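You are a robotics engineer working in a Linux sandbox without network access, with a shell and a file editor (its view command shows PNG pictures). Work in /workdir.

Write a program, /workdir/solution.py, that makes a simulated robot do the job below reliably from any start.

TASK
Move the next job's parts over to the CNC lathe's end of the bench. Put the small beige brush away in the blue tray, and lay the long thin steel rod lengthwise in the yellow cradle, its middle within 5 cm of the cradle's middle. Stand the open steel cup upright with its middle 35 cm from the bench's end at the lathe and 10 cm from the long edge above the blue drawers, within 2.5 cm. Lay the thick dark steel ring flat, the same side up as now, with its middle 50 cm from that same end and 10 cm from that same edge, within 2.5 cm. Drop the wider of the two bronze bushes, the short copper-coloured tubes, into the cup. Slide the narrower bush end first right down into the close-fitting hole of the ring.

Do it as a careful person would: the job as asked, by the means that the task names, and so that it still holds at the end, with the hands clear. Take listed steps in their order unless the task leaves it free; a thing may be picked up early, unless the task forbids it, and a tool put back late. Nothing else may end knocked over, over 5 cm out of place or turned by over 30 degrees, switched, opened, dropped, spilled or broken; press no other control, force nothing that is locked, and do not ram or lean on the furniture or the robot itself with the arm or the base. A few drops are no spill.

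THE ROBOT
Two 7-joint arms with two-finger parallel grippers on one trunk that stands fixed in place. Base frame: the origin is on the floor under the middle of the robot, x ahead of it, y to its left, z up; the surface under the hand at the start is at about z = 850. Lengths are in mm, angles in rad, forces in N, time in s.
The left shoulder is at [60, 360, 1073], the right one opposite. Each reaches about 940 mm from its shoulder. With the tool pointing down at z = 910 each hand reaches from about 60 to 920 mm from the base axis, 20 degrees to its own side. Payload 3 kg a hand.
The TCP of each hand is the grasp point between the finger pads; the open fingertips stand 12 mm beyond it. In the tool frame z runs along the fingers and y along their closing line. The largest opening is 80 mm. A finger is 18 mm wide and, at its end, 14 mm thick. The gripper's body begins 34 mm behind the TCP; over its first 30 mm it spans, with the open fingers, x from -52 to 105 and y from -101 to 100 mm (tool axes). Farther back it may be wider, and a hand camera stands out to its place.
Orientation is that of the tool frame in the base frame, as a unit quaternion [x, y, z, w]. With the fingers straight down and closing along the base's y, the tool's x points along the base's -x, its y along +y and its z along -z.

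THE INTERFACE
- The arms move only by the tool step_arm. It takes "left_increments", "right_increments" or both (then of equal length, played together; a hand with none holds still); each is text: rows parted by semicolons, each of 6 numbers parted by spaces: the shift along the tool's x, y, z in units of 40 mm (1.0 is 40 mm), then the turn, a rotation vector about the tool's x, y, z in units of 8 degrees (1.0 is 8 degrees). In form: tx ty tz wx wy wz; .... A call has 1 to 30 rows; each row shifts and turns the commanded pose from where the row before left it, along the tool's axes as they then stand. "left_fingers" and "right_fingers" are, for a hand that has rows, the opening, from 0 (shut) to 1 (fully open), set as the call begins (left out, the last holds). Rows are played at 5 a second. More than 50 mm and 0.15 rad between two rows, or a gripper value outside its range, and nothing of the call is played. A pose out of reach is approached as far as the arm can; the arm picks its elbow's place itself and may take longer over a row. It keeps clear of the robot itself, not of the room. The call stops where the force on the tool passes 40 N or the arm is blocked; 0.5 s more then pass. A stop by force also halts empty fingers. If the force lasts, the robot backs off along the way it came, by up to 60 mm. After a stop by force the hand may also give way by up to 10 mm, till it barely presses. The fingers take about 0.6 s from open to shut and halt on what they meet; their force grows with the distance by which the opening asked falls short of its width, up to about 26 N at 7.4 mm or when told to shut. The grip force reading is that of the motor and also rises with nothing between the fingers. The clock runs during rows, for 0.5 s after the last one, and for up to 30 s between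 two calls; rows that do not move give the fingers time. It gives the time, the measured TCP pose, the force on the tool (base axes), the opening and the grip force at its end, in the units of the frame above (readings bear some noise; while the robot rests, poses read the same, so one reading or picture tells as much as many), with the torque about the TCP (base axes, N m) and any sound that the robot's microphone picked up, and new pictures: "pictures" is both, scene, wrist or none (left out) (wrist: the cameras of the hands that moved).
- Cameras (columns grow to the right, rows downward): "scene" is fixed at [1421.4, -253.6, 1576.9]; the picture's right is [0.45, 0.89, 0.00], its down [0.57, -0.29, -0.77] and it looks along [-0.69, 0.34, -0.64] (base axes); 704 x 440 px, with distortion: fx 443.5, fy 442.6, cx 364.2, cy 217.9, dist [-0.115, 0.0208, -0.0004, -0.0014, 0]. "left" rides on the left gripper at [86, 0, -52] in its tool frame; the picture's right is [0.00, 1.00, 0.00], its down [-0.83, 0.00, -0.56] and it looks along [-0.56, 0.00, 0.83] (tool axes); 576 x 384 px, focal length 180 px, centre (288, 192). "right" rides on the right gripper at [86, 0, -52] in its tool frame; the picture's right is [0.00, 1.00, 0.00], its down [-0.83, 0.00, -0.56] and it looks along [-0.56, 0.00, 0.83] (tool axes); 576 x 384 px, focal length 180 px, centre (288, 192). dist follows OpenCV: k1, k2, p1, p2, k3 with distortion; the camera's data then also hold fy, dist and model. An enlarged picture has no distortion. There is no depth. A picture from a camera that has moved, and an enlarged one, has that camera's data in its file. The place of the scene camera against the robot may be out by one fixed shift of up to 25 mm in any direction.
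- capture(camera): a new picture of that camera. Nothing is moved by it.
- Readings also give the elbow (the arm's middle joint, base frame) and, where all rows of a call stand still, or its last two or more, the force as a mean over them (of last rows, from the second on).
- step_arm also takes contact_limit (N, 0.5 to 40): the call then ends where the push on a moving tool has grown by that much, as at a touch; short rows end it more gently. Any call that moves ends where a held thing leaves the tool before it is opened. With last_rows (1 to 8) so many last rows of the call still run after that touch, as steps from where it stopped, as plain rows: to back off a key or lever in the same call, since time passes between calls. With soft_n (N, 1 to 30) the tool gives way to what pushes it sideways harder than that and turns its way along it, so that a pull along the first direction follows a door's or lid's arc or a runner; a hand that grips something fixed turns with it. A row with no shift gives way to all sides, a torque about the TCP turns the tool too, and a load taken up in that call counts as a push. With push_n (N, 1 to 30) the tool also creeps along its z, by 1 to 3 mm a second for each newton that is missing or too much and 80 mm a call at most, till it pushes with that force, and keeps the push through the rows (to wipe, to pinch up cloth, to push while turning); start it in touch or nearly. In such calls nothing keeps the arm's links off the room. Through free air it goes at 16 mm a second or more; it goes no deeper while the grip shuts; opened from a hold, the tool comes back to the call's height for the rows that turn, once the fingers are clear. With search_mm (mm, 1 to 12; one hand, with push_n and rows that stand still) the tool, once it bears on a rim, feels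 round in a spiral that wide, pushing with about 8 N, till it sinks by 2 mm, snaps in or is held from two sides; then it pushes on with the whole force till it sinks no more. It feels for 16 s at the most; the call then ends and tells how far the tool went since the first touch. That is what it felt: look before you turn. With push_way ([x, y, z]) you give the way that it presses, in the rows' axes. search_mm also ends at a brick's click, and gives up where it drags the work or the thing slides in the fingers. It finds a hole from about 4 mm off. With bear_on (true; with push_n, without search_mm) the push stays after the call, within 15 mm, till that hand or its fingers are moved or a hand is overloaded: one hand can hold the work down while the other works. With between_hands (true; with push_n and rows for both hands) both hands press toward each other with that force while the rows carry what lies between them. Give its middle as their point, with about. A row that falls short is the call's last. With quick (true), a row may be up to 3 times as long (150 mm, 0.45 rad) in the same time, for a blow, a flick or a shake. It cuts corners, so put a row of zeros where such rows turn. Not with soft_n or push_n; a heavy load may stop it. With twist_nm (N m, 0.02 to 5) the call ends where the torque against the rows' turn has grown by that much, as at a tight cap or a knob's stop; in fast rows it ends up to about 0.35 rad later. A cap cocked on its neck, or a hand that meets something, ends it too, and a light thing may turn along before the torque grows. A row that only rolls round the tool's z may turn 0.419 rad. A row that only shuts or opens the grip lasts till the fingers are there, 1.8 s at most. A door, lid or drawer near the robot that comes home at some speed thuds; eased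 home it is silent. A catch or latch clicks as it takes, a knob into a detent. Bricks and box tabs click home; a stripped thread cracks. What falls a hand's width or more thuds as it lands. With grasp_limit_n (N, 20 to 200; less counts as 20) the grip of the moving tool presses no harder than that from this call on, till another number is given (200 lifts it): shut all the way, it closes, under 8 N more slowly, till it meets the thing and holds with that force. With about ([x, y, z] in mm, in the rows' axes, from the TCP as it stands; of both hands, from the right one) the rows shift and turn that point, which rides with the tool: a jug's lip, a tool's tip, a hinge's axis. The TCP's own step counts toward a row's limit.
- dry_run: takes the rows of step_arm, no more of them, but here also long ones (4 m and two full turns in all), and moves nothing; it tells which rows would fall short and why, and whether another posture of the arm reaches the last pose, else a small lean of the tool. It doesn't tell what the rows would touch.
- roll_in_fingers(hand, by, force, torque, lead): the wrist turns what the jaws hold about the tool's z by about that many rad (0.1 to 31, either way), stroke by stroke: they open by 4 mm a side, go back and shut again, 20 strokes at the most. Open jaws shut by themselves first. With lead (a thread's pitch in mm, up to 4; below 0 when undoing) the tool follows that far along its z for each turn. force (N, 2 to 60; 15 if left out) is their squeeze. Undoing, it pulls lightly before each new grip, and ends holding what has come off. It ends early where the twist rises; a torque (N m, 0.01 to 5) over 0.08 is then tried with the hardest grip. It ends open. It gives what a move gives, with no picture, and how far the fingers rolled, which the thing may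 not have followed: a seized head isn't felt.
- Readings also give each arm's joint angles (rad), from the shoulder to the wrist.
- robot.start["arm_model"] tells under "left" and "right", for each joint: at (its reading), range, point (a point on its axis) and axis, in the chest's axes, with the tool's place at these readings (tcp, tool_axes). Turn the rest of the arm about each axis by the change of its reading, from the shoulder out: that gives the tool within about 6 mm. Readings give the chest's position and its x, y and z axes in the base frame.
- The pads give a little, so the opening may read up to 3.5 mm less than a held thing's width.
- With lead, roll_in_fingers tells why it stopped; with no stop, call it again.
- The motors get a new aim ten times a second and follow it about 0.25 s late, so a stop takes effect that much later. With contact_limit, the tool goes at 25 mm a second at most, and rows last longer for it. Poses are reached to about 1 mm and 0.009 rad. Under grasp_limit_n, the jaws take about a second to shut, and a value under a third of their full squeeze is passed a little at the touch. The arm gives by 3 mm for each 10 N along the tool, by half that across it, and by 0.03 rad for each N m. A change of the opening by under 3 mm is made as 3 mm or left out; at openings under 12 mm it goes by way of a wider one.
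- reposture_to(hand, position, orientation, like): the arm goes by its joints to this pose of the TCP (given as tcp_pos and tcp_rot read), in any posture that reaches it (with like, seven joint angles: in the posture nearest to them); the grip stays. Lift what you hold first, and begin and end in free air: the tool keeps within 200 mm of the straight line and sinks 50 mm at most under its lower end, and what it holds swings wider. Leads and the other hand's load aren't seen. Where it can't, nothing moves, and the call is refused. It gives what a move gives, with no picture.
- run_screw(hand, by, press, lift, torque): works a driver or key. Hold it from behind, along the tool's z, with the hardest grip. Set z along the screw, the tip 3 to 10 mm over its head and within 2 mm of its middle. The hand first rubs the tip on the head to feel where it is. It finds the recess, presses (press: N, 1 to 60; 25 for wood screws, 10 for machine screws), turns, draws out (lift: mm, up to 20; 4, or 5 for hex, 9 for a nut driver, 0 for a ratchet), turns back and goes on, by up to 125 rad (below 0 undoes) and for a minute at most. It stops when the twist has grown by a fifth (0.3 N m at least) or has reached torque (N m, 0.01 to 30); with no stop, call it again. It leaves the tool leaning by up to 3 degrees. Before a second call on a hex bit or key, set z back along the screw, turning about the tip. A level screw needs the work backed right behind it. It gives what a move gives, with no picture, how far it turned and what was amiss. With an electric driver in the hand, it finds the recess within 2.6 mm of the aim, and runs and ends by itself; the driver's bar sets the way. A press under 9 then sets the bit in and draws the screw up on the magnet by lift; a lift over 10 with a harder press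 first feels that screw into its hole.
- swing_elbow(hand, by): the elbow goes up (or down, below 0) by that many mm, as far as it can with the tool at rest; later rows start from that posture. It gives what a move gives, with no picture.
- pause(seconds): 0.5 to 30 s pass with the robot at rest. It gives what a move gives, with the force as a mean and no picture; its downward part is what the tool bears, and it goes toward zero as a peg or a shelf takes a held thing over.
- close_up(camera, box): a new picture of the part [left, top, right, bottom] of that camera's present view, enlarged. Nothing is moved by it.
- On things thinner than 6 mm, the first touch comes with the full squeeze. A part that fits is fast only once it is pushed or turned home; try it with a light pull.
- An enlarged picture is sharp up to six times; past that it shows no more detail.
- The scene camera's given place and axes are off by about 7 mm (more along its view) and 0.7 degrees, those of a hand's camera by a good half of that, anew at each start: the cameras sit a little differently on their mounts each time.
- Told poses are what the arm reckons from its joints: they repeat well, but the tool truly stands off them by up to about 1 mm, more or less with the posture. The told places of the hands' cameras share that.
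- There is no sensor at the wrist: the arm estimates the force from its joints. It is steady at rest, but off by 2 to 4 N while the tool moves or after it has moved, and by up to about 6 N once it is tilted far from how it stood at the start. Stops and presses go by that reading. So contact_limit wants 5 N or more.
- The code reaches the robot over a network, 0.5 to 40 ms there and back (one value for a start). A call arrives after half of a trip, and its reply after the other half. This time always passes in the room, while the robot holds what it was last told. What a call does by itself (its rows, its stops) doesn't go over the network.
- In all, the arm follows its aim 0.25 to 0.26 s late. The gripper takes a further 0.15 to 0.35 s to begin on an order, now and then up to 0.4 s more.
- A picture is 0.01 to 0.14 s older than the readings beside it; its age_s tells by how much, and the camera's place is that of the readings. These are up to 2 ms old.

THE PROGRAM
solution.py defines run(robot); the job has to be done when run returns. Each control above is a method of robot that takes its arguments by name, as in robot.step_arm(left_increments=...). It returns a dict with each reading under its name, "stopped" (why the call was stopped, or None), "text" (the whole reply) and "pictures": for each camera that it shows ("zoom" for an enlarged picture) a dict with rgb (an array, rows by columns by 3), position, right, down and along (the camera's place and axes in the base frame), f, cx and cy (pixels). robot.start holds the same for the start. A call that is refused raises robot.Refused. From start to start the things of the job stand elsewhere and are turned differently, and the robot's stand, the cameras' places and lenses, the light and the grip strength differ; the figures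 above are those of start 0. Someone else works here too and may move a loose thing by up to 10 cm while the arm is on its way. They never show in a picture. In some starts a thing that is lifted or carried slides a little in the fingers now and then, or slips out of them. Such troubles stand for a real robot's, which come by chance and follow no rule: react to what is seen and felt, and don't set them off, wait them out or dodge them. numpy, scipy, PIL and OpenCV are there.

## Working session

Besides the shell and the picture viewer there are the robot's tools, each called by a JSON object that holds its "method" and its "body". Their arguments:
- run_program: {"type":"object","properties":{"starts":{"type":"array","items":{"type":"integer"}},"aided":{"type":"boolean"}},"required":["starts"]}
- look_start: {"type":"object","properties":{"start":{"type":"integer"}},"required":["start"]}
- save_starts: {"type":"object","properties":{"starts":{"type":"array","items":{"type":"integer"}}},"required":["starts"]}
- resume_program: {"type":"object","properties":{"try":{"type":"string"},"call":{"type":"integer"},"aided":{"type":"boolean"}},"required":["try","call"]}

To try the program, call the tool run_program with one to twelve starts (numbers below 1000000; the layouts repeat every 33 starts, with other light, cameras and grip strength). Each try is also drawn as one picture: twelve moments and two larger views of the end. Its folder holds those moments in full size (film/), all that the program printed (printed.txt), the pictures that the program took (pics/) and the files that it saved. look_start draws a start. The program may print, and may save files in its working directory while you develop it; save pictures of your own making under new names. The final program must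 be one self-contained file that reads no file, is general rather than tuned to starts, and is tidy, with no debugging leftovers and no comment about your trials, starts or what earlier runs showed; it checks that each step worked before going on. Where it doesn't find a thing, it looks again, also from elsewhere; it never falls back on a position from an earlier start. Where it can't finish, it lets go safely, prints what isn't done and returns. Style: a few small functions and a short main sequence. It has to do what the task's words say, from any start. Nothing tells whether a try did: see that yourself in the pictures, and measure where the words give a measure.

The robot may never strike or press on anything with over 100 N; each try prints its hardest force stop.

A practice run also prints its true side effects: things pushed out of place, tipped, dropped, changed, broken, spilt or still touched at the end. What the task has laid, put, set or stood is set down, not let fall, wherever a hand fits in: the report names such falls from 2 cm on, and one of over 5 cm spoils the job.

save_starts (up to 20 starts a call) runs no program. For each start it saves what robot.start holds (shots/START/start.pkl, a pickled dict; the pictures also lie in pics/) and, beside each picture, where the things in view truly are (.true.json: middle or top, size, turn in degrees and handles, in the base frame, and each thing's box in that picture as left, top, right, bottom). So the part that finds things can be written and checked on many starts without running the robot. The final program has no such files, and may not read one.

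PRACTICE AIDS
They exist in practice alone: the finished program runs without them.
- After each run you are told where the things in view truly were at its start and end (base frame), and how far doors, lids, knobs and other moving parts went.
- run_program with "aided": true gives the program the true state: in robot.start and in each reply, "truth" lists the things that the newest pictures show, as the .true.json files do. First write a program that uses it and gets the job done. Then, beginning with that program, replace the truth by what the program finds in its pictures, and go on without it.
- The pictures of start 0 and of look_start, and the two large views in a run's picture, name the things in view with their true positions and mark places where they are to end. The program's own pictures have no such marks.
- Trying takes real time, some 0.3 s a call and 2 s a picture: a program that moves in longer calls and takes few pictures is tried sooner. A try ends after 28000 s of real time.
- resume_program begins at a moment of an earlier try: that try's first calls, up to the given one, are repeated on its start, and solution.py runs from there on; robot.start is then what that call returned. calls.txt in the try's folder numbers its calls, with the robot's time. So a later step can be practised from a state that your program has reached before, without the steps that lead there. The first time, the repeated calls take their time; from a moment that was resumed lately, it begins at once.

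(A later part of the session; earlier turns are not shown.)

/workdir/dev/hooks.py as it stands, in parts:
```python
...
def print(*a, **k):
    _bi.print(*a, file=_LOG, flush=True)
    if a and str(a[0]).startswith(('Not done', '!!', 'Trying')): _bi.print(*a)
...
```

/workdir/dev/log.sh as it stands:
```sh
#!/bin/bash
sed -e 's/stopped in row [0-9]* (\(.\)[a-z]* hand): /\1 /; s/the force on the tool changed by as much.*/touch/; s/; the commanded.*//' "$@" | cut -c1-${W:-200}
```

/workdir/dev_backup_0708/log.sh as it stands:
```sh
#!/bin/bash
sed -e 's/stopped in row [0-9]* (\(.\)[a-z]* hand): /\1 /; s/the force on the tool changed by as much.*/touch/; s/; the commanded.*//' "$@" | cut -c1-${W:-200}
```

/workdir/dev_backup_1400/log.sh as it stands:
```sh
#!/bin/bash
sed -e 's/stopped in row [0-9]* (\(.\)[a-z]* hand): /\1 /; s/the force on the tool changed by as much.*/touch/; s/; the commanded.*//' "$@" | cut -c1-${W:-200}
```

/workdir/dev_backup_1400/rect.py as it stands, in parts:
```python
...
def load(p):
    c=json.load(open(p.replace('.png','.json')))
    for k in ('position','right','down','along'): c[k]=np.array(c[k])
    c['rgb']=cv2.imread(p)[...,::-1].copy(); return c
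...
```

{"method": "run_program", "body": {"starts": [198,200,204,206,210,212], "aided": true}}

```text
start 198: the program ran to its end; ended at 309 s after 133 calls; force stops 1, the hardest at 40 N; side effects: none; picture: runs/035_start198/film.png
truly, at the start (base frame, mm): small hand brush middle [840.0, -150.0, 877.0], turned 0.0 degrees; bush tray top [949.0, 218.0, 854.0], turned 126.0 degrees; long drift middle [796.0, 498.0, 858.0], turned 8.0 degrees; yellow cradle seat top [840.0, -150.0, 877.0], turned -90.0 degrees; steel housing middle [621.0, 160.0, 880.0], turned -159.0 degrees; bench front strip top [695.0, 150.0, 850.0], turned -90.0 degrees; ring gauge middle [750.0, 90.0, 862.0], turned -90.0 degrees; large bronze bush middle [707.0, 175.0, 867.0], turned -16.0 degrees; small bronze bush middle [687.0, 367.0, 867.0], turned -169.0 degrees; ring gauge bore top [750.0, 90.0, 850.0], turned -90.0 degrees; lube button middle [450.0, -562.0, 1078.0], slid to -0.0 (shut 0.0, open 4.0); spindle jog button middle [550.0, -562.0, 1078.0], slid to -0.0 (shut 0.0, open 4.0)
truly, at the end (base frame, mm): small hand brush middle [948.0, 234.0, 871.0], turned -30.0 degrees; bush tray top [949.0, 218.0, 854.0], turned 126.0 degrees; long drift middle [796.0, 498.0, 858.0], turned 8.0 degrees; yellow cradle seat top [840.0, -150.0, 877.0], turned -90.0 degrees; steel housing middle [621.0, 160.0, 880.0], turned -159.0 degrees; bench front strip top [695.0, 150.0, 850.0], turned -90.0 degrees; ring gauge middle [750.0, 90.0, 862.0], turned -90.0 degrees; large bronze bush middle [707.0, 175.0, 867.0], turned -16.0 degrees; small bronze bush middle [687.0, 367.0, 867.0], turned -169.0 degrees; ring gauge bore top [750.0, 90.0, 850.0],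 turned -90.0 degrees; lube button middle [450.0, -562.0, 1078.0], slid to -0.0 (shut 0.0, open 4.0); spindle jog button middle [550.0, -562.0, 1078.0], slid to -0.0 (shut 0.0, open 4.0)
truly, parts that move: lube button slides from 0 (shut) to 4 (open) mm: -0 at the start, -0 to -0 on the way, -0 at the end; spindle jog button slides from 0 (shut) to 4 (open) mm: -0 at the start, -0 to -0 on the way, -0 at the end; left bench drawer slides from 0 (shut) to 400 (open) mm: 0 at the start, 0 to 0 on the way, 0 at the end; kitchen scale tare button slides from 0 (shut) to 2 (open) mm: -0 at the start, -0 to -0 on the way, -0 at the end; right bench drawer slides from 0 (shut) to 400 (open) mm: 0 at the start, 0 to 0 on the way, 0 at the end; chuck button slides from 0 (shut) to 4 (open) mm: -0 at the start, -0 to -0 on the way, -0 at the end; turret index button slides from 0 (shut) to 4 (open) mm: -0 at the start, -0 to -0 on the way, -0 at the end
!! tipping 1
!! tipped 90

start 200: the program ran to its end; ended at 381 s after 155 calls; force stops 0; side effects: none; picture: runs/035_start200/film.png
truly, at the start (base frame, mm): small hand brush middle [790.0, -200.0, 877.0], turned 0.0 degrees; bush tray top [944.0, 248.0, 854.0], turned 63.0 degrees; long drift middle [611.0, 341.0, 858.0], turned -176.0 degrees; yellow cradle seat top [790.0, -200.0, 877.0], turned -90.0 degrees; steel housing middle [566.0, -122.0, 880.0], turned -139.0 degrees; bench front strip top [645.0, 100.0, 850.0], turned -90.0 degrees; ring gauge middle [700.0, 40.0, 862.0], turned -90.0 degrees; large bronze bush middle [655.0, 133.0, 867.0], turned 90.0 degrees; small bronze bush middle [598.0, 291.0, 867.0], turned -95.0 degrees; ring gauge bore top [700.0, 40.0, 850.0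], turned -90.0 degrees; work light switch middle [610.0, -607.0, 1208.0], turned to 30.0 degrees (shut -30.0, open 30.0); lathe emergency stop middle [440.0, -595.0, 1205.0], slid to 0.0 (shut 0.0, open 7.0); turret index button middle [600.0, -612.0, 1078.0], slid to -0.0 (shut 0.0, open 4.0); spindle jog button middle [500.0, -612.0, 1078.0], slid to -0.0 (shut 0.0, open 4.0); yellow cradle middle [790.0, -200.0, 881.0], turned -90.0 degrees; speed dial middle [750.0, -607.0, 1208.0], turned to 0.0 degrees (shut -50.0, open 50.0)
truly, at the end (base frame, mm): small hand brush middle [938.0, 232.0, 871.0], turned -177.0 degrees; bush tray top [944.0, 248.0, 854.0], turned 63.0 degrees; long drift middle [611.0, 341.0, 858.0], turned -176.0 degrees; yellow cradle seat top [790.0, -200.0, 877.0], turned -90.0 degrees; steel housing middle [566.0, -122.0, 880.0], turned -139.0 degrees; bench front strip top [645.0, 100.0, 850.0], turned -90.0 degrees; ring gauge middle [700.0, 40.0, 862.0], turned -90.0 degrees; large bronze bush middle [655.0, 133.0, 867.0], turned 90.0 degrees; small bronze bush middle [598.0, 291.0, 867.0], turned -95.0 degrees; ring gauge bore top [700.0, 40.0, 850.0], turned -90.0 degrees; lube button middle [400.0, -612.0, 1078.0], slid to -0.0 (shut 0.0, open 4.0); lathe emergency stop middle [440.0, -595.0, 1205.0], slid to 0.0 (shut 0.0, open 7.0); spindle jog button middle [500.0, -612.0, 1078.0], slid to -0.0 (shut 0.0, open 4.0); turret index button middle [600.0, -612.0, 1078.0], slid to -0.0 (shut 0.0, open 4.0); work light switch middle [610.0, -607.0, 1208.0], turned to 30.0 degrees (shut -30.0, open 30.0); chuck button middle [700.0, -612.0, 1078.0], slid to -0.0 (shut 0.0, open 4.0)
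truly, parts that move: work light switch turns from -30 (shut) to 30 (open) degrees: 30 at the start, 30 to 30 on the way, 30 at the end; lathe emergency stop slides from 0 (shut) to 7 (open) mm: 0 at the start, 0 to 0 on the way, 0 at the end; turret index button slides from 0 (shut) to 4 (open) mm: -0 at the start, -0 to -0 on the way, -0 at the end; spindle jog button slides from 0 (shut) to 4 (open) mm: -0 at the start, -0 to -0 on the way, -0 at the end; speed dial turns from -50 (shut) to 50 (open) degrees: 0 at the start, 0 to 0 on the way, 0 at the end; chuck button slides from 0 (shut) to 4 (open) mm: -0 at the start, -0 to -0 on the way, -0 at the end; right bench drawer slides from 0 (shut) to 400 (open) mm: 0 at the start, 0 to 0 on the way, 0 at the end; lube button slides from 0 (shut) to 4 (open) mm: -0 at the start, -0 to -0 on the way, -0 at the end
!! tipping 1
!! tipped 90
Trying again, as the brush was lost on the way.

start 204: the program ran to its end; ended at 345 s after 145 calls; force stops 0; side effects: none; picture: runs/035_start204/film.png
truly, at the start (base frame, mm): small hand brush middle [790.0, -150.0, 877.0], turned 0.0 degrees; bush tray top [882.0, 315.0, 854.0], turned -152.0 degrees; long drift middle [673.0, 438.0, 858.0], turned -123.0 degrees; yellow cradle seat top [790.0, -150.0, 877.0], turned -90.0 degrees; steel housing middle [565.0, 25.0, 880.0], turned 133.0 degrees; bench front strip top [645.0, 150.0, 850.0], turned -90.0 degrees; ring gauge middle [681.0, 88.0, 862.0], turned -102.0 degrees; large bronze bush middle [713.0, 216.0, 867.0], turned 95.0 degrees; small bronze bush middle [544.0, 276.0, 867.0], turned 91.0 degrees; ring gauge bore top [681.0, 88.0, 850.0], turned -102.0 degrees; yellow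 cradle middle [790.0, -150.0, 881.0], turned -90.0 degrees; work light switch middle [610.0, -557.0, 1208.0], turned to 30.0 degrees (shut -30.0, open 30.0); speed dial middle [750.0, -557.0, 1208.0], turned to 0.0 degrees (shut -50.0, open 50.0); turret index button middle [600.0, -562.0, 1078.0], slid to -0.0 (shut 0.0, open 4.0); chuck button middle [700.0, -562.0, 1078.0], slid to -0.0 (shut 0.0, open 4.0); lathe emergency stop middle [440.0, -545.0, 1205.0], slid to 0.0 (shut 0.0, open 7.0)
truly, at the end (base frame, mm): small hand brush middle [879.0, 304.0, 871.0], turned 4.0 degrees; bush tray top [882.0, 315.0, 854.0], turned -152.0 degrees; long drift middle [673.0, 438.0, 858.0], turned -123.0 degrees; yellow cradle seat top [790.0, -150.0, 877.0], turned -90.0 degrees; steel housing middle [565.0, 25.0, 880.0], turned 133.0 degrees; bench front strip top [645.0, 150.0, 850.0], turned -90.0 degrees; ring gauge middle [681.0, 88.0, 862.0], turned -102.0 degrees; large bronze bush middle [713.0, 216.0, 867.0], turned 95.0 degrees; small bronze bush middle [544.0, 276.0, 867.0], turned 91.0 degrees; ring gauge bore top [681.0, 88.0, 850.0], turned -102.0 degrees; lube button middle [400.0, -562.0, 1078.0], slid to -0.0 (shut 0.0, open 4.0); lathe emergency stop middle [440.0, -545.0, 1205.0], slid to 0.0 (shut 0.0, open 7.0); spindle jog button middle [500.0, -562.0, 1078.0], slid to -0.0 (shut 0.0, open 4.0); turret index button middle [600.0, -562.0, 1078.0], slid to -0.0 (shut 0.0, open 4.0); work light switch middle [610.0, -557.0, 1208.0], turned to 30.0 degrees (shut -30.0, open 30.0); chuck button middle [700.0, -562.0, 1078.0], slid to -0.0 (shut 0.0, open 4.0)
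truly, parts that move: work light switch turns from -30 (shut) to 30 (open) degrees: 30 at the start, 30 to 30 on the way, 30 at the end; speed dial turns from -50 (shut) to 50 (open) degrees: 0 at the start, 0 to 0 on the way, 0 at the end; turret index button slides from 0 (shut) to 4 (open) mm: -0 at the start, -0 to -0 on the way, -0 at the end; chuck button slides from 0 (shut) to 4 (open) mm: -0 at the start, -0 to -0 on the way, -0 at the end; lathe emergency stop slides from 0 (shut) to 7 (open) mm: 0 at the start, 0 to 0 on the way, 0 at the end; spindle jog button slides from 0 (shut) to 4 (open) mm: -0 at the start, -0 to -0 on the way, -0 at the end; cycle stop button slides from 0 (shut) to 4 (open) mm: -0 at the start, -0 to -0 on the way, -0 at the end; lube button slides from 0 (shut) to 4 (open) mm: -0 at the start, -0 to -0 on the way, -0 at the end
!! tipping 2
!! tipped 180

start 206: the program ran to its end; ended at 340 s after 139 calls; force stops 0; side effects: none; picture: runs/035_start206/film.png
truly, at the start (base frame, mm): small hand brush middle [790.0, -200.0, 877.0], turned 0.0 degrees; bush tray top [938.0, 281.0, 854.0], turned 145.0 degrees; long drift middle [560.0, 266.0, 858.0], turned 112.0 degrees; yellow cradle seat top [790.0, -200.0, 877.0], turned -90.0 degrees; steel housing middle [577.0, -24.0, 880.0], turned -165.0 degrees; bench front strip top [645.0, 100.0, 850.0], turned -90.0 degrees; ring gauge middle [765.0, 119.0, 862.0], turned -108.0 degrees; large bronze bush middle [683.0, 330.0, 867.0], turned -131.0 degrees; small bronze bush middle [655.0, 231.0, 867.0], turned 174.0 degrees; ring gauge bore top [765.0, 119.0, 850.0], turned -108.0 degrees; yellow cradle middle [790.0, -200.0, 881.0], turned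 -90.0 degrees; turret index button middle [600.0, -612.0, 1078.0], slid to -0.0 (shut 0.0, open 4.0); right bench drawer middle [697.0, -217.0, 734.0], slid to 0.0 (shut 0.0, open 400.0); chuck button middle [700.0, -612.0, 1078.0], slid to -0.0 (shut 0.0, open 4.0)
truly, at the end (base frame, mm): small hand brush middle [928.0, 297.0, 871.0], turned 157.0 degrees; bush tray top [938.0, 281.0, 854.0], turned 145.0 degrees; long drift middle [560.0, 266.0, 858.0], turned 112.0 degrees; yellow cradle seat top [790.0, -200.0, 877.0], turned -90.0 degrees; steel housing middle [577.0, -24.0, 880.0], turned -165.0 degrees; bench front strip top [645.0, 100.0, 850.0], turned -90.0 degrees; ring gauge middle [765.0, 119.0, 862.0], turned -108.0 degrees; large bronze bush middle [683.0, 330.0, 867.0], turned -131.0 degrees; small bronze bush middle [655.0, 231.0, 867.0], turned 174.0 degrees; ring gauge bore top [765.0, 119.0, 850.0], turned -108.0 degrees; lube button middle [400.0, -612.0, 1078.0], slid to -0.0 (shut 0.0, open 4.0); lathe emergency stop middle [440.0, -595.0, 1205.0], slid to 0.0 (shut 0.0, open 7.0); spindle jog button middle [500.0, -612.0, 1078.0], slid to -0.0 (shut 0.0, open 4.0); turret index button middle [600.0, -612.0, 1078.0], slid to -0.0 (shut 0.0, open 4.0); chuck button middle [700.0, -612.0, 1078.0], slid to -0.0 (shut 0.0, open 4.0)
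truly, parts that move: turret index button slides from 0 (shut) to 4 (open) mm: -0 at the start, -0 to -0 on the way, -0 at the end; right bench drawer slides from 0 (shut) to 400 (open) mm: 0 at the start, 0 to 0 on the way, 0 at the end; chuck button slides from 0 (shut) to 4 (open) mm: -0 at the start, -0 to -0 on the way, -0 at the end; spindle jog button slides from 0 (shut) to 4 (open) mm: -0 at the start, -0 to -0 on the way, -0 at the end; cycle stop button slides from 0 (shut) to 4 (open) mm: -0 at the start, -0 to -0 on the way, -0 at the end; lathe emergency stop slides from 0 (shut) to 7 (open) mm: 0 at the start, 0 to 0 on the way, 0 at the end; lube button slides from 0 (shut) to 4 (open) mm: -0 at the start, -0 to -0 on the way, -0 at the end; kitchen scale tare button slides from 0 (shut) to 2 (open) mm: -0 at the start, -0 to -0 on the way, -0 at the end
!! tipping 2
!! tipped 180

start 210: the program ran to its end; ended at 470 s after 199 calls; force stops 0; side effects: none; picture: runs/035_start210/film.png
truly, at the start (base frame, mm): small hand brush middle [790.0, -200.0, 877.0], turned 0.0 degrees; bush tray top [852.0, 121.0, 854.0], turned 101.0 degrees; long drift middle [761.0, 392.0, 858.0], turned 40.0 degrees; yellow cradle seat top [790.0, -200.0, 877.0], turned -90.0 degrees; steel housing middle [609.0, -104.0, 880.0], turned -171.0 degrees; bench front strip top [645.0, 100.0, 850.0], turned -90.0 degrees; ring gauge middle [700.0, 40.0, 862.0], turned -90.0 degrees; large bronze bush middle [601.0, 345.0, 867.0], turned 38.0 degrees; small bronze bush middle [550.0, 151.0, 867.0], turned 72.0 degrees; ring gauge bore top [700.0, 40.0, 850.0], turned -90.0 degrees; yellow cradle middle [790.0, -200.0, 881.0], turned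 -90.0 degrees; turret index button middle [600.0, -612.0, 1078.0], slid to -0.0 (shut 0.0, open 4.0); work light switch middle [610.0, -607.0, 1208.0], turned to 30.0 degrees (shut -30.0, open 30.0); spindle jog button middle [500.0, -612.0, 1078.0], slid to -0.0 (shut 0.0, open 4.0); right bench drawer middle [697.0, -217.0, 734.0], slid to 0.0 (shut 0.0, open 400.0); lathe emergency stop middle [440.0, -595.0, 1205.0], slid to 0.0 (shut 0.0, open 7.0)
truly, at the end (base frame, mm): small hand brush middle [860.0, 121.0, 871.0], turned 125.0 degrees; bush tray top [852.0, 121.0, 854.0], turned 101.0 degrees; long drift middle [761.0, 392.0, 858.0], turned 40.0 degrees; yellow cradle seat top [790.0, -200.0, 877.0], turned -90.0 degrees; steel housing middle [609.0, -104.0, 880.0], turned -171.0 degrees; bench front strip top [645.0, 100.0, 850.0], turned -90.0 degrees; ring gauge middle [700.0, 40.0, 862.0], turned -90.0 degrees; large bronze bush middle [601.0, 345.0, 867.0], turned 38.0 degrees; small bronze bush middle [550.0, 151.0, 867.0], turned 72.0 degrees; ring gauge bore top [700.0, 40.0, 850.0], turned -90.0 degrees; lube button middle [400.0, -612.0, 1078.0], slid to -0.0 (shut 0.0, open 4.0); lathe emergency stop middle [440.0, -595.0, 1205.0], slid to 0.0 (shut 0.0, open 7.0); spindle jog button middle [500.0, -612.0, 1078.0], slid to -0.0 (shut 0.0, open 4.0); turret index button middle [600.0, -612.0, 1078.0], slid to -0.0 (shut 0.0, open 4.0); work light switch middle [610.0, -607.0, 1208.0], turned to 30.0 degrees (shut -30.0, open 30.0); chuck button middle [700.0, -612.0, 1078.0], slid to -0.0 (shut 0.0, open 4.0)
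truly, parts that move: turret index button slides from 0 (shut) to 4 (open) mm: -0 at the start, -0 to -0 on the way, -0 at the end; work light switch turns from -30 (shut) to 30 (open) degrees: 30 at the start, 30 to 30 on the way, 30 at the end; spindle jog button slides from 0 (shut) to 4 (open) mm: -0 at the start, -0 to -0 on the way, -0 at the end; right bench drawer slides from 0 (shut) to 400 (open) mm: 0 at the start, 0 to 0 on the way, 0 at the end; lathe emergency stop slides from 0 (shut) to 7 (open) mm: 0 at the start, 0 to 0 on the way, 0 at the end; chuck button slides from 0 (shut) to 4 (open) mm: -0 at the start, -0 to -0 on the way, -0 at the end; lube button slides from 0 (shut) to 4 (open) mm: -0 at the start, -0 to -0 on the way, -0 at the end; kitchen scale tare button slides from 0 (shut) to 2 (open) mm: -0 at the start, -0 to -0 on the way, -0 at the end
!! tipping 1
!! tipped 90
Trying again, as the brush was lost on the way.
Trying again, as the brush was lost on the way.
Trying again, as the brush was lost on the way.

start 212: the program ran to its end; ended at 329 s after 136 calls; force stops 0; side effects: none; picture: runs/035_start212/film.png
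truly, at the start (base frame, mm): small hand brush middle [790.0, -250.0, 877.0], turned 0.0 degrees; bush tray top [902.0, 271.0, 854.0], turned 54.0 degrees; long drift middle [579.0, 362.0, 858.0], turned 124.0 degrees; yellow cradle seat top [790.0, -250.0, 877.0], turned -90.0 degrees; steel housing middle [703.0, 153.0, 880.0], turned 176.0 degrees; bench front strip top [645.0, 50.0, 850.0], turned -90.0 degrees; ring gauge middle [624.0, -182.0, 862.0], turned -164.0 degrees; large bronze bush middle [688.0, -29.0, 867.0], turned 157.0 degrees; small bronze bush middle [567.0, 70.0, 867.0], turned -62.0 degrees; ring gauge bore top [624.0, -182.0, 850.0], turned -164.0 degrees; yellow cradle middle [790.0, -250.0, 881.0], turned -90.0 degrees; work light switch middle [610.0, -657.0, 1208.0], turned to 30.0 degrees (shut -30.0, open 30.0); turret index button middle [600.0, -662.0, 1078.0], slid to -0.0 (shut 0.0, open 4.0); chuck button middle [700.0, -662.0, 1078.0], slid to -0.0 (shut 0.0, open 4.0); speed dial middle [750.0, -657.0, 1208.0], turned to 0.0 degrees (shut -50.0, open 50.0); cycle stop button middle [800.0, -662.0, 1078.0], slid to -0.0 (shut 0.0, open 4.0)
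truly, at the end (base frame, mm): small hand brush middle [906.0, 264.0, 871.0], turned 30.0 degrees; bush tray top [902.0, 271.0, 854.0], turned 54.0 degrees; long drift middle [579.0, 362.0, 858.0], turned 124.0 degrees; yellow cradle seat top [790.0, -250.0, 877.0], turned -90.0 degrees; steel housing middle [703.0, 153.0, 880.0], turned 176.0 degrees; bench front strip top [645.0, 50.0, 850.0], turned -90.0 degrees; ring gauge middle [624.0, -182.0, 862.0], turned -164.0 degrees; large bronze bush middle [688.0, -29.0, 867.0], turned 157.0 degrees; small bronze bush middle [567.0, 70.0, 867.0], turned -62.0 degrees; ring gauge bore top [624.0, -182.0, 850.0], turned -164.0 degrees; lathe emergency stop middle [440.0, -645.0, 1205.0], slid to 0.0 (shut 0.0, open 7.0); lube button middle [400.0, -662.0, 1078.0], slid to -0.0 (shut 0.0, open 4.0); spindle jog button middle [500.0, -662.0, 1078.0], slid to -0.0 (shut 0.0, open 4.0); turret index button middle [600.0, -662.0, 1078.0], slid to -0.0 (shut 0.0, open 4.0); work light switch middle [610.0, -657.0, 1208.0], turned to 30.0 degrees (shut -30.0, open 30.0)
truly, parts that move: work light switch turns from -30 (shut) to 30 (open) degrees: 30 at the start, 30 to 30 on the way, 30 at the end; turret index button slides from 0 (shut) to 4 (open) mm: -0 at the start, -0 to -0 on the way, -0 at the end; chuck button slides from 0 (shut) to 4 (open) mm: -0 at the start, -0 to -0 on the way, -0 at the end; speed dial turns from -50 (shut) to 50 (open) degrees: 0 at the start, 0 to 0 on the way, 0 at the end; cycle stop button slides from 0 (shut) to 4 (open) mm: -0 at the start, -0 to -0 on the way, -0 at the end; right bench drawer slides from 0 (shut) to 400 (open) mm: 0 at the start, 0 to 0 on the way, 0 at the end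; kitchen scale tare button slides from 0 (shut) to 2 (open) mm: -0 at the start, -0 to -0 on the way, -0 at the end; left bench drawer slides from 0 (shut) to 400 (open) mm: 0 at the start, 0 to 0 on the way, 0 at the end
!! tipping 1
!! tipped 90
```

```bash
cd /workdir; W=190 dev/log.sh runs/035_start198/log.txt | sed -n 9,70p | grep -v "look"; echo; for s in 200 204 206 210 212; do echo == $s; W=170 dev/log.sh runs/035_start$s/log.txt | grep -v "look\|touch\|corner\|END\|joints left\|joints right"; done
```

```text
corner [ 555.941 -550.854   -0.002] (572.0, -550.0)
!! tipping 1
brush right relay None [ 838.09 -150.62  885.42   -0.04    0.21   -0.01] [-0.73  0.   25.42  0.    0.21 -0.  ]
      [37] stop [606.2, 59.3, 875.0] [0.2, 0.7, 0.4] 35.5 r touch
      [38] stop [606.2, 59.2, 875.0] [0.2, 0.7, 0.5] 35.5 r touch
brush right direct turn_over [612.1   32.29 869.47  -1.32  -0.2    0.76] [28.47  0.   19.47  0.   -0.79 -0.  ]
      joints [ 0.4   0.94  0.1   1.13 -0.48  1.78 -0.48] predicted 0.3 [ 658.3  -153.6   886.      1.04   -0.39   -0.68] 35.5
      [57] stop [655.3, -158.1, 927.2] [1.9, 0.7, -0.2] 35.5 r touch
      [58] stop [655.1, -158.1, 927.2] [1.8, 0.2, -0.2] 35.5 r touch
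      joints [-0.65  0.56  1.02  2.19  0.92  0.14 -1.77] predicted 1.14 [ 655.8  -158.8   926.9     1.05    0.4     0.68] 47.5
      brush [([657.0, -157.0, 897.0], -120.0, 90)]
      joints [ 1.21  0.5  -0.87  2.14 -0.92  0.34  1.85] predicted -1.34 [ 655.3  -155.2   925.1    -0.53    0.68   -0.4 ] 33.6
      [68] stop [659.0, -157.3, 870.2] [-1.2, 2.3, 0.6] 33.6 r touch
      [69] stop [659.1, -157.3, 870.2] [-1.6, 2.0, 0.5] 33.6 r touch
      joints [ 0.21  0.9  -0.06  1.24  0.51  1.66  0.55] predicted -0.38 [ 659.1  -157.4   870.2    -0.52   -0.68    0.39] 47.5
      brush [([635.0, -143.0, 868.0], 150.0, 90)]
!! tipped 90
brush right direct turn_over [ 656.78 -157.27  869.47   -0.54   -0.67    0.4 ] [28.47  0.   19.47  0.   -0.79 -0.  ]
      joints [ 0.22  0.87 -0.07  1.25  0.52  1.68  0.56] predicted -0.38 [ 658.8  -157.2   885.1    -0.53   -0.68    0.4 ] 33.6
      [89] stop [655.0, -154.7, 924.0] [2.1, 0.5, -0.4] 33.6 r touch
      joints [ 1.2   0.5  -0.86  2.14 -0.96  0.34  1.88] predicted -1.33 [ 654.9  -154.5   924.     -0.52    0.68   -0.39] 47.5
      brush [([656.0, -155.0, 897.0], -120.0, 90)]
      joints [-0.67  0.57  1.03  2.19  0.88  0.13 -1.74] predicted 1.13 [ 655.4  -158.1   926.7     1.04    0.39    0.68] 35.5
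      [100] stop [658.2, -153.5, 870.4] [0.4, 0.1, 0.4] 35.5 r touch
      [101] stop [657.8, -153.7, 870.3] [-0.1, 0.6, 0.6] 35.5 r touch
      joints [ 0.42  0.96  0.09  1.13 -0.46  1.76 -0.47] predicted 0.3 [ 657.7  -153.6   870.3     1.04   -0.4    -0.68] 47.5
      brush [([643.0, -178.0, 867.0], -121.0, 0)]
brush left direct None [ 650.27 -166.13  874.76   -2.11   -0.34   -0.57] [-15.15   0.    24.76   0.     0.66  -0.  ]
      [122] stop [932.6, 244.1, 878.8] [-1.0, 1.7, 0.1] 35.5 l touch
END {'brush': ([948.0, 234.0, 871.0], -30.0, 0), 'tray': ([949.0, 218.0, 854.0], 126.0, None), 'rod': ([796.0, 498.0, 858.0], 8.0, 0), 'cup': ([621.0, 160.0, 880.0], -159.0, 0), 'strip': ([6
real 667 cpu 39

== 200
!! tipping 1
brush right relay None [ 788.82 -201.49  885.5    -0.04   -0.     -0.  ] [ 0.   0.  25.5  0.  -0.  -0. ]
brush right relay None [ 785.45 -276.8   885.42   -0.04    0.21   -0.01] [25.27  0.   25.42  0.    0.21 -0.  ]
brush right direct turn_over [542.62  73.83 869.47   2.62   0.68  -0.39] [28.47  0.   19.47  0.   -0.79 -0.  ]
      joints [ 0.73  0.46 -0.39  2.05 -0.64  1.08 -0.78] predicted 0.78 [ 592.9  -277.8   884.8     1.56   -0.01   -0.79] 35.6
      joints [ 0.08  0.26 -0.15  2.19  1.01  1.05 -2.32] predicted 2.05 [ 594.1  -283.2   927.2     1.57    0.01    0.78] 47.5
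      brush [([595.0, -280.0, 897.0], -88.0, 90)]
      joints [ 1.42  0.47 -1.12  2.29  2.56  0.12 -2.04] predicted -0.25 [ 591.4  -279.9   926.5    -0.      0.79   -0.  ] 33.5
      joints [ 0.76  0.98 -0.89  1.47  0.6   1.85 -0.27] predicted -0.06 [ 596.9  -279.8   871.3    -0.     -0.79    0.  ] 47.5
      brush [([568.0, -280.0, 868.0], 180.0, 90)]
!! tipped 90
brush right direct turn_over [ 594.3  -281.81  869.47   -0.02   -0.79    0.02] [28.47  0.   19.47  0.   -0.79 -0.  ]
      joints [0.04 0.71 0.09 1.51 0.04 1.7  0.13] predicted -0.06 [ 596.5  -280.5   884.7    -0.     -0.78    0.  ] 33.5
      joints [ 1.6   0.68 -1.27  2.37  2.29  0.26 -1.59] predicted -0.25 [ 591.9  -279.8   927.9    -0.      0.78   -0.01] 47.5
      brush [([593.0, -280.0, 897.0], -90.0, 90)]
      joints [ 0.44  0.3  -0.52  2.18  1.09  1.13 -2.37] predicted 2.05 [ 594.1  -283.6   926.6     1.57    0.      0.79] 35.6
      joints [ 1.12  0.63 -0.82  2.07 -0.35  0.95 -0.97] predicted 0.79 [ 594.4  -277.3   870.5     1.57   -0.01   -0.78] 47.5
      brush [([594.0, -306.0, 867.0], -91.0, 0)]
brush left direct None [ 593.67 -291.55  874.76   -1.59   -0.01   -0.66] [-15.15   0.    24.76   0.     0.66  -0.  ]
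      [127] stop [577.6, 120.9, 902.2] [-0.2, 0.4, 2.2] 0.0 l the held thing left the tool
Trying again, as the brush was lost on the way.
brush left direct None [589.88  65.53 875.25  -1.65   0.03   0.38] [27.31  0.   25.25  0.   -0.38 -0.  ]
real 801 cpu 49
== 204
!! tipping 2
brush right relay None [ 788.05 -145.07  885.5    -0.02   -0.     -0.  ] [ 0.   0.  25.5  0.  -0.  -0. ]
brush right direct turn_over [553.93 179.55 869.47   2.37   0.56  -0.55] [28.47  0.   19.47  0.   -0.79 -0.  ]
      joints [ 0.26  0.61 -0.1   1.72  0.68  1.41  0.62] predicted -0.57 [ 601.3  -152.9   884.6    -0.78   -0.56    0.55] 35.5
      joints [ 1.24  0.37 -0.75  2.21 -0.92  0.67  2.07] predicted -1.73 [ 596.   -148.8   924.5    -0.78    0.56   -0.56] 47.6
      brush [([598.0, -151.0, 897.0], -45.0, 90)]
      joints [ 0.3   0.54 -0.15  1.73  0.69  1.47 -2.5 ] predicted 2.57 [ 599.6  -152.3   926.8     2.36   -0.56    0.56] 35.5
      joints [ 1.2   0.51 -0.72  2.19 -0.92  0.56 -0.99] predicted 1.41 [ 595.9  -148.    868.5     2.36    0.56   -0.55] 48.4
      brush [([617.0, -169.0, 867.0], 135.0, 180)]
!! tipped 180
brush right direct turn_over [ 597.07 -148.44  869.47    2.35    0.55   -0.56] [28.47  0.   19.47  0.   -0.79 -0.  ]
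      joints [ 0.32  0.38  0.22  2.16 -1.27  0.88 -0.84] predicted 1.4 [ 596.5  -148.8   884.3     2.35    0.56   -0.56] 35.5
      joints [-0.35  0.62  0.61  1.76  0.33  1.31 -2.26] predicted 2.56 [ 599.2  -152.6   925.4     2.35   -0.56    0.55] 48.4
      brush [([596.0, -152.0, 897.0], -42.0, 90)]
      joints [ 1.25  0.36 -0.76  2.21 -0.92  0.66  2.07] predicted -1.73 [ 595.7  -148.8   925.7    -0.78    0.56   -0.55] 35.5
      joints [ 0.35  0.64 -0.21  1.73  0.74  1.4   0.57] predicted -0.58 [ 599.8  -152.7   869.     -0.78   -0.55    0.55] 47.6
      brush [([579.0, -133.0, 867.0], -44.0, 0)]
brush left direct None [ 570.2  -123.73  875.42   -0.77    0.15   -0.15] [-13.73   0.    25.42   0.     0.21  -0.  ]
brush left direct None [ 596.47 -186.67  875.42   -0.76    0.15   -0.14] [-13.73   0.    25.42   0.     0.21  -0.  ]
real 727 cpu 41
== 206
!! tipping 2
brush right relay None [ 779.57 -201.07  885.5    -0.02   -0.     -0.  ] [-13.    0.   25.5   0.   -0.   -0. ]
brush right direct turn_over [544.78  94.25 869.47   2.61   0.68  -0.4 ] [28.47  0.   19.47  0.   -0.79 -0.  ]
      joints [ 0.34  0.53 -0.39  1.91  0.85  1.38  0.54] predicted -0.64 [ 595.3  -257.6   883.7    -1.05   -0.39    0.68] 35.8
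      joints [ 1.34  0.39 -1.01  2.29 -0.78  0.67  2.07] predicted -1.84 [ 593.6  -253.5   926.3    -1.05    0.39   -0.68] 47.7
      brush [([595.0, -255.0, 897.0], 120.0, 90)]
      joints [ 0.27  0.44 -0.33  1.91  0.78  1.42 -2.53] predicted 2.51 [ 595.5  -258.2   925.9     2.1    -0.4     0.69] 35.5
      joints [ 1.13  0.48 -0.79  2.27 -0.86  0.61 -0.94] predicted 1.3 [ 593.2  -253.    868.9     2.1     0.39   -0.68] 47.5
      brush [([608.0, -277.0, 867.0], -60.0, 180)]
!! tipped 180
brush right direct turn_over [ 592.93 -254.68  869.47    2.1     0.4    -0.68] [28.47  0.   19.47  0.   -0.79 -0.  ]
      joints [ 1.13  0.43 -0.79  2.28 -0.87  0.64 -0.96] predicted 1.31 [ 593.1  -253.6   884.3     2.1     0.39   -0.68] 35.5
      joints [ 0.29  0.44 -0.35  1.91  0.79  1.42 -2.53] predicted 2.5 [ 595.6  -258.4   925.6     2.09   -0.39    0.68] 47.5
      brush [([595.0, -256.0, 897.0], 120.0, 90)]
      joints [ 1.32  0.38 -0.99  2.29 -0.79  0.68  2.08] predicted -1.85 [ 593.2  -253.5   926.     -1.05    0.39   -0.68] 35.8
      joints [ 0.38  0.56 -0.44  1.91  0.88  1.38  0.51] predicted -0.64 [ 595.4  -257.8   869.8    -1.04   -0.39    0.68] 47.7
      brush [([582.0, -232.0, 867.0], 120.0, 0)]
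brush left direct None [ 568.16 -211.07  875.25   -1.04    0.2    -0.33] [-27.31   0.    25.25   0.     0.38  -0.  ]
real 721 cpu 41
== 210
!! tipping 1
brush right relay None [ 788.18 -199.43  885.5    -0.05   -0.     -0.  ] [ 0.   0.  25.5  0.  -0.  -0. ]
brush right direct turn_over [547.98  40.25 869.47   2.36   0.56  -0.55] [28.47  0.   19.47  0.   -0.79 -0.  ]
      joints [ 0.66  0.45 -0.31  2.04 -0.68  1.1  -0.77] predicted 0.79 [ 594.3  -276.3   884.8     1.57   -0.     -0.79] 35.7
      joints [ 0.01  0.26 -0.07  2.19  0.99  1.04 -2.31] predicted 2.04 [ 594.9  -281.5   926.6     1.57    0.      0.79] 47.7
      brush [([595.0, -279.0, 897.0], -90.0, 90)]
      joints [ 1.41  0.47 -1.11  2.29  2.55  0.12 -2.03] predicted -0.24 [ 592.2  -279.2   926.2     0.      0.79   -0.  ] 33.6
      joints [ 0.76  0.99 -0.89  1.46  0.6   1.85 -0.26] predicted -0.06 [ 597.5  -278.2   871.3    -0.01   -0.79    0.  ] 47.7
      brush [([569.0, -278.0, 868.0], 179.0, 90)]
!! tipped 90
brush right direct turn_over [ 595.8  -279.3   869.47   -0.01   -0.79    0.01] [28.47  0.   19.47  0.   -0.79 -0.  ]
      joints [0.05 0.72 0.09 1.5  0.04 1.71 0.13] predicted -0.06 [ 597.1  -278.8   884.1     0.     -0.79   -0.  ] 33.6
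      joints [ 1.6   0.69 -1.26  2.36  2.32  0.28 -1.6 ] predicted -0.25 [ 592.7  -279.6   924.     -0.      0.79    0.  ] 47.7
      brush [([594.0, -279.0, 897.0], -90.0, 90)]
      joints [ 0.44  0.3  -0.52  2.17  1.09  1.13 -2.35] predicted 2.04 [ 595.6  -281.1   926.8     1.57    0.      0.78] 35.7
      joints [ 1.12  0.63 -0.81  2.07 -0.35  0.94 -0.96] predicted 0.8 [ 595.1  -276.8   869.6     1.57   -0.     -0.78] 47.7
      brush [([594.0, -306.0, 867.0], -91.0, 0)]
brush left direct None [ 594.64 -290.67  875.03   -1.59   -0.01   -0.52] [-14.75   0.    25.03   0.     0.52  -0.  ]
      [124] stop [785.9, -134.7, 931.6] [-1.6, -0.8, -1.0] 13.4 l the held thing left the tool
Trying again, as the brush was lost on the way.
brush right relay None [ 783.87 -153.48  885.5    -0.88   -0.     -0.  ] [ 0.   0.  25.5  0.  -0.  -0. ]
brush left direct None [570.05  19.25 875.25  -0.52  -0.33   0.19] [ 1.31  0.   25.25  0.   -0.38 -0.  ]
      [159] stop [744.6, 233.6, 898.8] [0.6, 0.2, 0.2] 0.0 l the held thing left the tool
Trying again, as the brush was lost on the way.
brush left direct None [712.64 210.13 875.42   0.43   0.19   0.09] [-13.73   0.    25.42   0.     0.21  -0.  ]
      [172] stop [732.7, 165.5, 905.9] [-0.6, -0.9, -1.2] 0.0 l the held thing left the tool
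Trying again, as the brush was lost on the way.
brush left direct None [716.4  181.38 875.25  -1.1    0.17  -0.34] [-14.31   0.    25.25   0.     0.38  -0.  ]
real 943 cpu 62
== 212
!! tipping 1
brush right relay None [ 789.19 -247.38  885.5    -0.05   -0.     -0.  ] [ 0.   0.  25.5  0.  -0.  -0. ]
brush right direct turn_over [595.73 -33.54 869.47  -0.52  -0.68   0.39] [28.47  0.   19.47  0.   -0.79 -0.  ]
      joints [ 0.14  0.7  -0.2   1.56  0.28  1.69  0.13] predicted -0.13 [ 597.8  -330.5   883.9    -0.27   -0.76    0.21] 35.5
      joints [ 1.6   0.91 -1.3   2.39  2.15  0.28 -1.12] predicted -0.52 [ 593.8  -328.6   926.7    -0.27    0.77   -0.21] 47.5
      brush [([597.0, -329.0, 897.0], -15.0, 90)]
      joints [ 0.5   0.26 -0.66  2.26  1.22  1.03 -2.31] predicted 1.85 [ 595.4  -332.3   925.9     1.3     0.2     0.76] 33.8
      joints [ 1.11  0.75 -0.92  2.   -0.12  1.05 -1.01] predicted 0.65 [ 596.6  -327.7   871.5     1.31   -0.21   -0.76] 47.7
      brush [([589.0, -355.0, 868.0], 75.0, 90)]
!! tipped 90
brush right direct turn_over [ 596.92 -328.53  869.47    1.31   -0.21   -0.76] [28.47  0.   19.47  0.   -0.79 -0.  ]
      joints [ 0.15  0.47  0.12  1.96 -0.74  1.29 -0.61] predicted 0.66 [ 596.7  -328.3   885.2     1.31   -0.2    -0.75] 33.8
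      joints [-0.46  0.21  0.34  2.28  1.04  0.86 -2.22] predicted 1.86 [ 595.1  -332.7   930.1     1.3     0.2     0.76] 47.7
      brush [([596.0, -330.0, 897.0], -15.0, 90)]
      joints [-1.93 -0.45  2.08  2.65  0.08 -0.43  0.52] predicted -0.54 [ 593.5  -328.9   924.5    -0.27    0.76   -0.21] 35.7
      joints [-2.52 -0.93  2.3   1.52  0.65  1.82 -0.14] predicted -0.12 [ 598.4  -330.6   870.3    -0.26   -0.76    0.2 ] 47.7
      brush [([572.0, -323.0, 867.0], -15.0, 0)]
brush left direct None [ 558.79 -318.83  875.03   -0.26    0.51   -0.14] [-14.75   0.    25.03   0.     0.52  -0.  ]
real 658 cpu 40
```

```bash
cd /workdir; W=250 dev/log.sh runs/035_start198/log.txt | sed -n 1,14p; grep -n "stop" runs/035_start198/log.txt | grep -v "changed by as much" | cut -c1-250; sed -n 1,26p runs/035_start198/calls.txt; grep -h corner runs/035*/log.txt; ls runs/035_start198/pics | head -30
```

```text
      [3] stop [358.4, -499.0, 1118.9] [-1.9, -0.1, 0.1] 79.9 r the force on the tool passed its limit at 40 N (the readings are from after the
corner [ 479.    -605.19    -0.001] (572.0, -550.0)
    [8] look l 
    [10] look l 
    [12] look l 
    [14] look l 
    [18] look r 
    [20] look r 
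    [22] look r 
corner [ 555.941 -550.854   -0.002] (572.0, -550.0)
!! tipping 1
brush right relay None [ 838.09 -150.62  885.42   -0.04    0.21   -0.01] [-0.73  0.   25.42  0.    0.21 -0.  ]
    [26] look r BRUS 10.84 [-1.  -0.4  0.   3.1]
    [28] look r BRUS 10.84 [-1.3 -0.3  0.   3.1]
1:      [3] stop [358.4, -499.0, 1118.9] [-1.9, -0.1, 0.1] 79.9 stopped in row 5 (right hand): the force on the tool passed its limit at 40 N (the readings are from after the
1 1.8 s step_arm
2 2.5 s reposture_to
3 4.0 s step_arm
4 4.0 s capture
5 5.8 s step_arm
6 7.0 s reposture_to
7 9.8 s step_arm
8 9.8 s capture
9 15.2 s step_arm
10 15.2 s capture
11 20.9 s step_arm
12 20.9 s capture
13 26.4 s step_arm
14 26.4 s capture
15 32.5 s step_arm
16 33.6 s reposture_to
17 38.7 s step_arm
18 38.7 s capture
19 44.4 s step_arm
20 44.4 s capture
21 49.9 s step_arm
22 49.9 s capture
23 54.2 s step_arm
24 54.2 s capture
25 59.0 s step_arm
26 59.0 s capture
corner [ 479.    -605.19    -0.001] (572.0, -550.0)
corner [ 555.941 -550.854   -0.002] (572.0, -550.0)
corner [ 517.775 -599.667   -0.   ] (522.0, -600.0)
corner [ 517.955 -599.884   -0.004] (522.0, -600.0)
corner [ 524.736 -549.456   -0.   ] (522.0, -550.0)
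corner [ 523.155 -545.643    0.001] (522.0, -550.0)
corner [ 526.246 -587.257    0.003] (522.0, -600.0)
corner [ 519.439 -600.872   -0.   ] (522.0, -600.0)
corner [ 517.639 -600.722    0.002] (522.0, -600.0)
corner [ 519.347 -598.974   -0.002] (522.0, -600.0)
corner [ 513.162 -660.243   -0.002] (522.0, -650.0)
corner [ 520.06  -649.733   -0.003] (522.0, -650.0)
000_left.json
000_left.png
000_right.json
000_right.png
000_scene.json
000_scene.png
004_right.json
004_right.png
009_left.json
009_left.png
012_left.json
012_left.png
015_left.json
015_left.png
018_left.json
018_left.png
024_right.json
024_right.png
027_right.json
027_right.png
030_right.json
030_right.png
032_right.json
032_right.png
035_right.json
035_right.png
037_right.json
037_right.png
048_right.json
048_right.png
```

View /workdir/runs/035_start198/film.png

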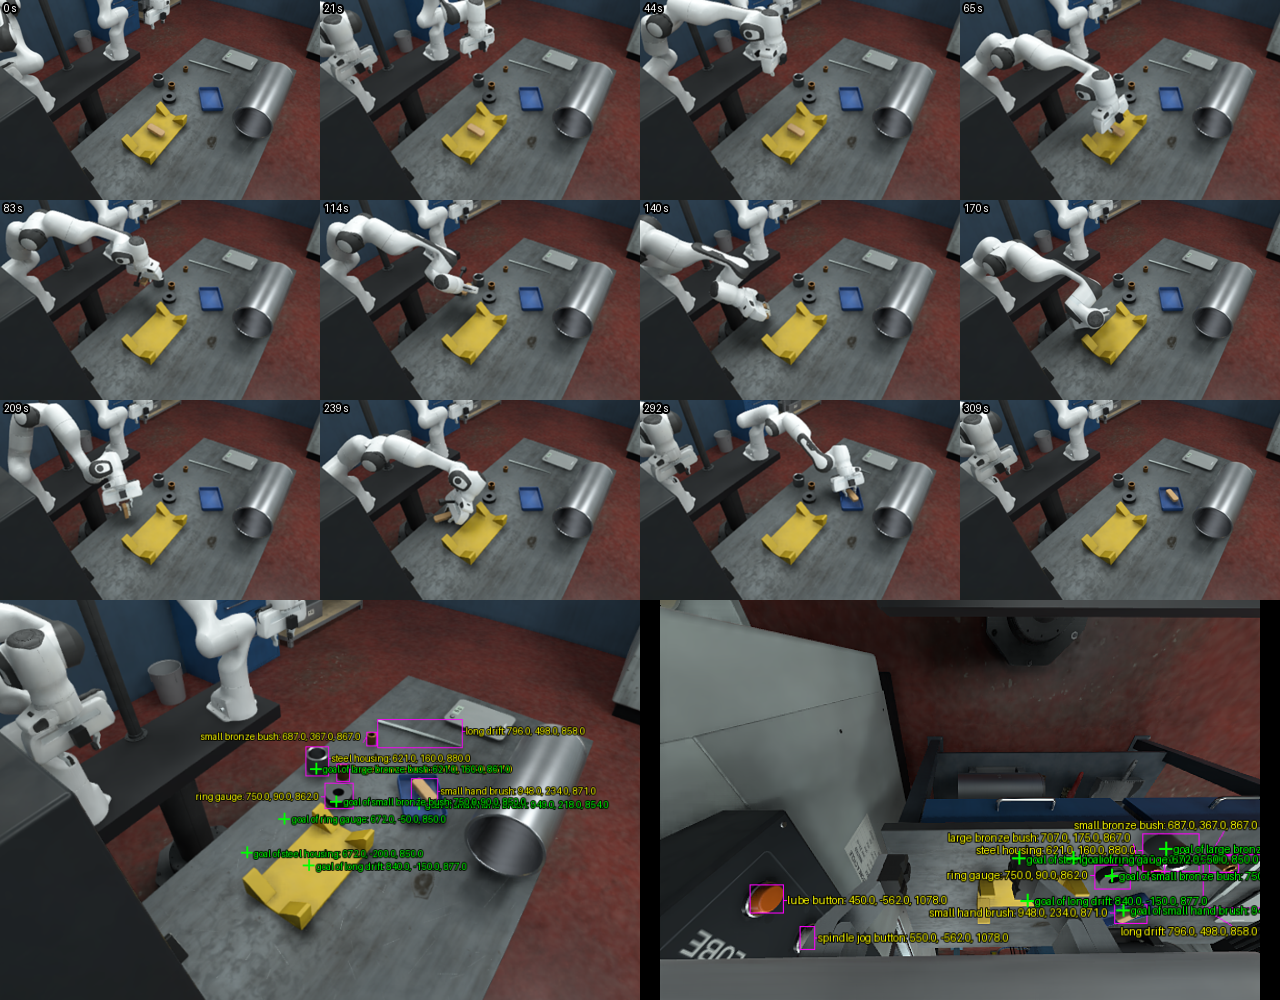

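```bash
cd /workdir; python3 - <<'EOF'
import json,glob,numpy as np
from scipy.spatial.transform import Rotation
np.set_printoptions(suppress=True,linewidth=200,precision=2)
seen={}
for d in glob.glob('runs/*_start*')+glob.glob('shots/*'):
    try:
        L=[json.load(open(d+'/pics/000_%s.json'%a)) for a in ('left','right')]
    except Exception as e: continue
    s=int(d.split('start')[-1].split('/')[-1]); row=[]
    for c in L:
        y=np.array(c['right']); dn=np.array(c['down']); al=np.array(c['along'])
        x=-0.83*dn-0.56*al; z=-0.56*dn+0.83*al
        tcp=np.array(c['position'])-86*x+52*z
        row+= [*tcp.round(), np.degrees(np.arctan2(-x[1],-x[0])).round(), np.degrees(np.arccos(min(1,-z[2]))).round()]
    seen[s]=row
A=np.array([[s]+seen[s] for s in sorted(seen)])
print(len(A)); print(A.min(0)); print(A.max(0))
print(A[np.argsort(A[:,7])[:14]]); print(A[np.argsort(A[:,8])[:4]]); print(A[np.argsort(A[:,3])[:4]])
EOF
```

```text
108
[   0.  437.  139. 1121.    0.    0.  316. -531. 1122.    0.    0.]
[ 212.  649.  414. 1230.    0.    0.  665.  -89. 1230.    0.    0.]
[[ 198.  476.  356. 1130.    0.    0.  316. -531. 1127.    0.    0.]
 [ 133.  581.  220. 1186.   -0.    0.  573. -349. 1212.    0.    0.]
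 [ 166.  623.  286. 1225.    0.    0.  562. -327. 1198.    0.    0.]
 [ 103.  524.  220. 1128.    0.    0.  610. -316. 1183.    0.    0.]
 [ 145.  588.  188. 1192.   -0.    0.  561. -316. 1200.   -0.    0.]
 [  80.  600.  238. 1184.   -0.    0.  606. -303. 1224.   -0.    0.]
 [  70.  506.  247. 1221.    0.    0.  596. -290. 1199.    0.    0.]
 [ 212.  566.  181. 1196.    0.    0.  592. -290. 1167.    0.    0.]
 [ 167.  627.  297. 1172.   -0.    0.  622. -288. 1139.    0.    0.]
 [ 180.  586.  170. 1203.    0.    0.  524. -286. 1148.    0.    0.]
 [  37.  569.  210. 1136.   -0.    0.  571. -284. 1221.    0.    0.]
 [  13.  585.  167. 1230.   -0.    0.  612. -281. 1144.    0.    0.]
 [ 101.  474.  204. 1170.   -0.    0.  636. -276. 1158.   -0.    0.]
 [  68.  530.  314. 1156.   -0.    0.  639. -275. 1130.   -0.    0.]]
[[   6.  437.  306. 1161.   -0.    0.  621. -220. 1122.   -0.    0.]
 [ 114.  613.  178. 1219.   -0.    0.  543. -201. 1122.    0.    0.]
 [  11.  470.  217. 1141.   -0.    0.  511. -223. 1123.   -0.    0.]
 [ 100.  604.  156. 1121.    0.    0.  487. -195. 1124.   -0.    0.]]
[[ 100.  604.  156. 1121.    0.    0.  487. -195. 1124.   -0.    0.]
 [ 116.  568.  304. 1122.    0.    0.  596. -212. 1144.   -0.    0.]
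 [  73.  492.  287. 1123.   -0.    0.  499. -176. 1191.   -0.    0.]
 [  15.  543.  158. 1124.   -0.    0.  528. -217. 1175.    0.    0.]]
```

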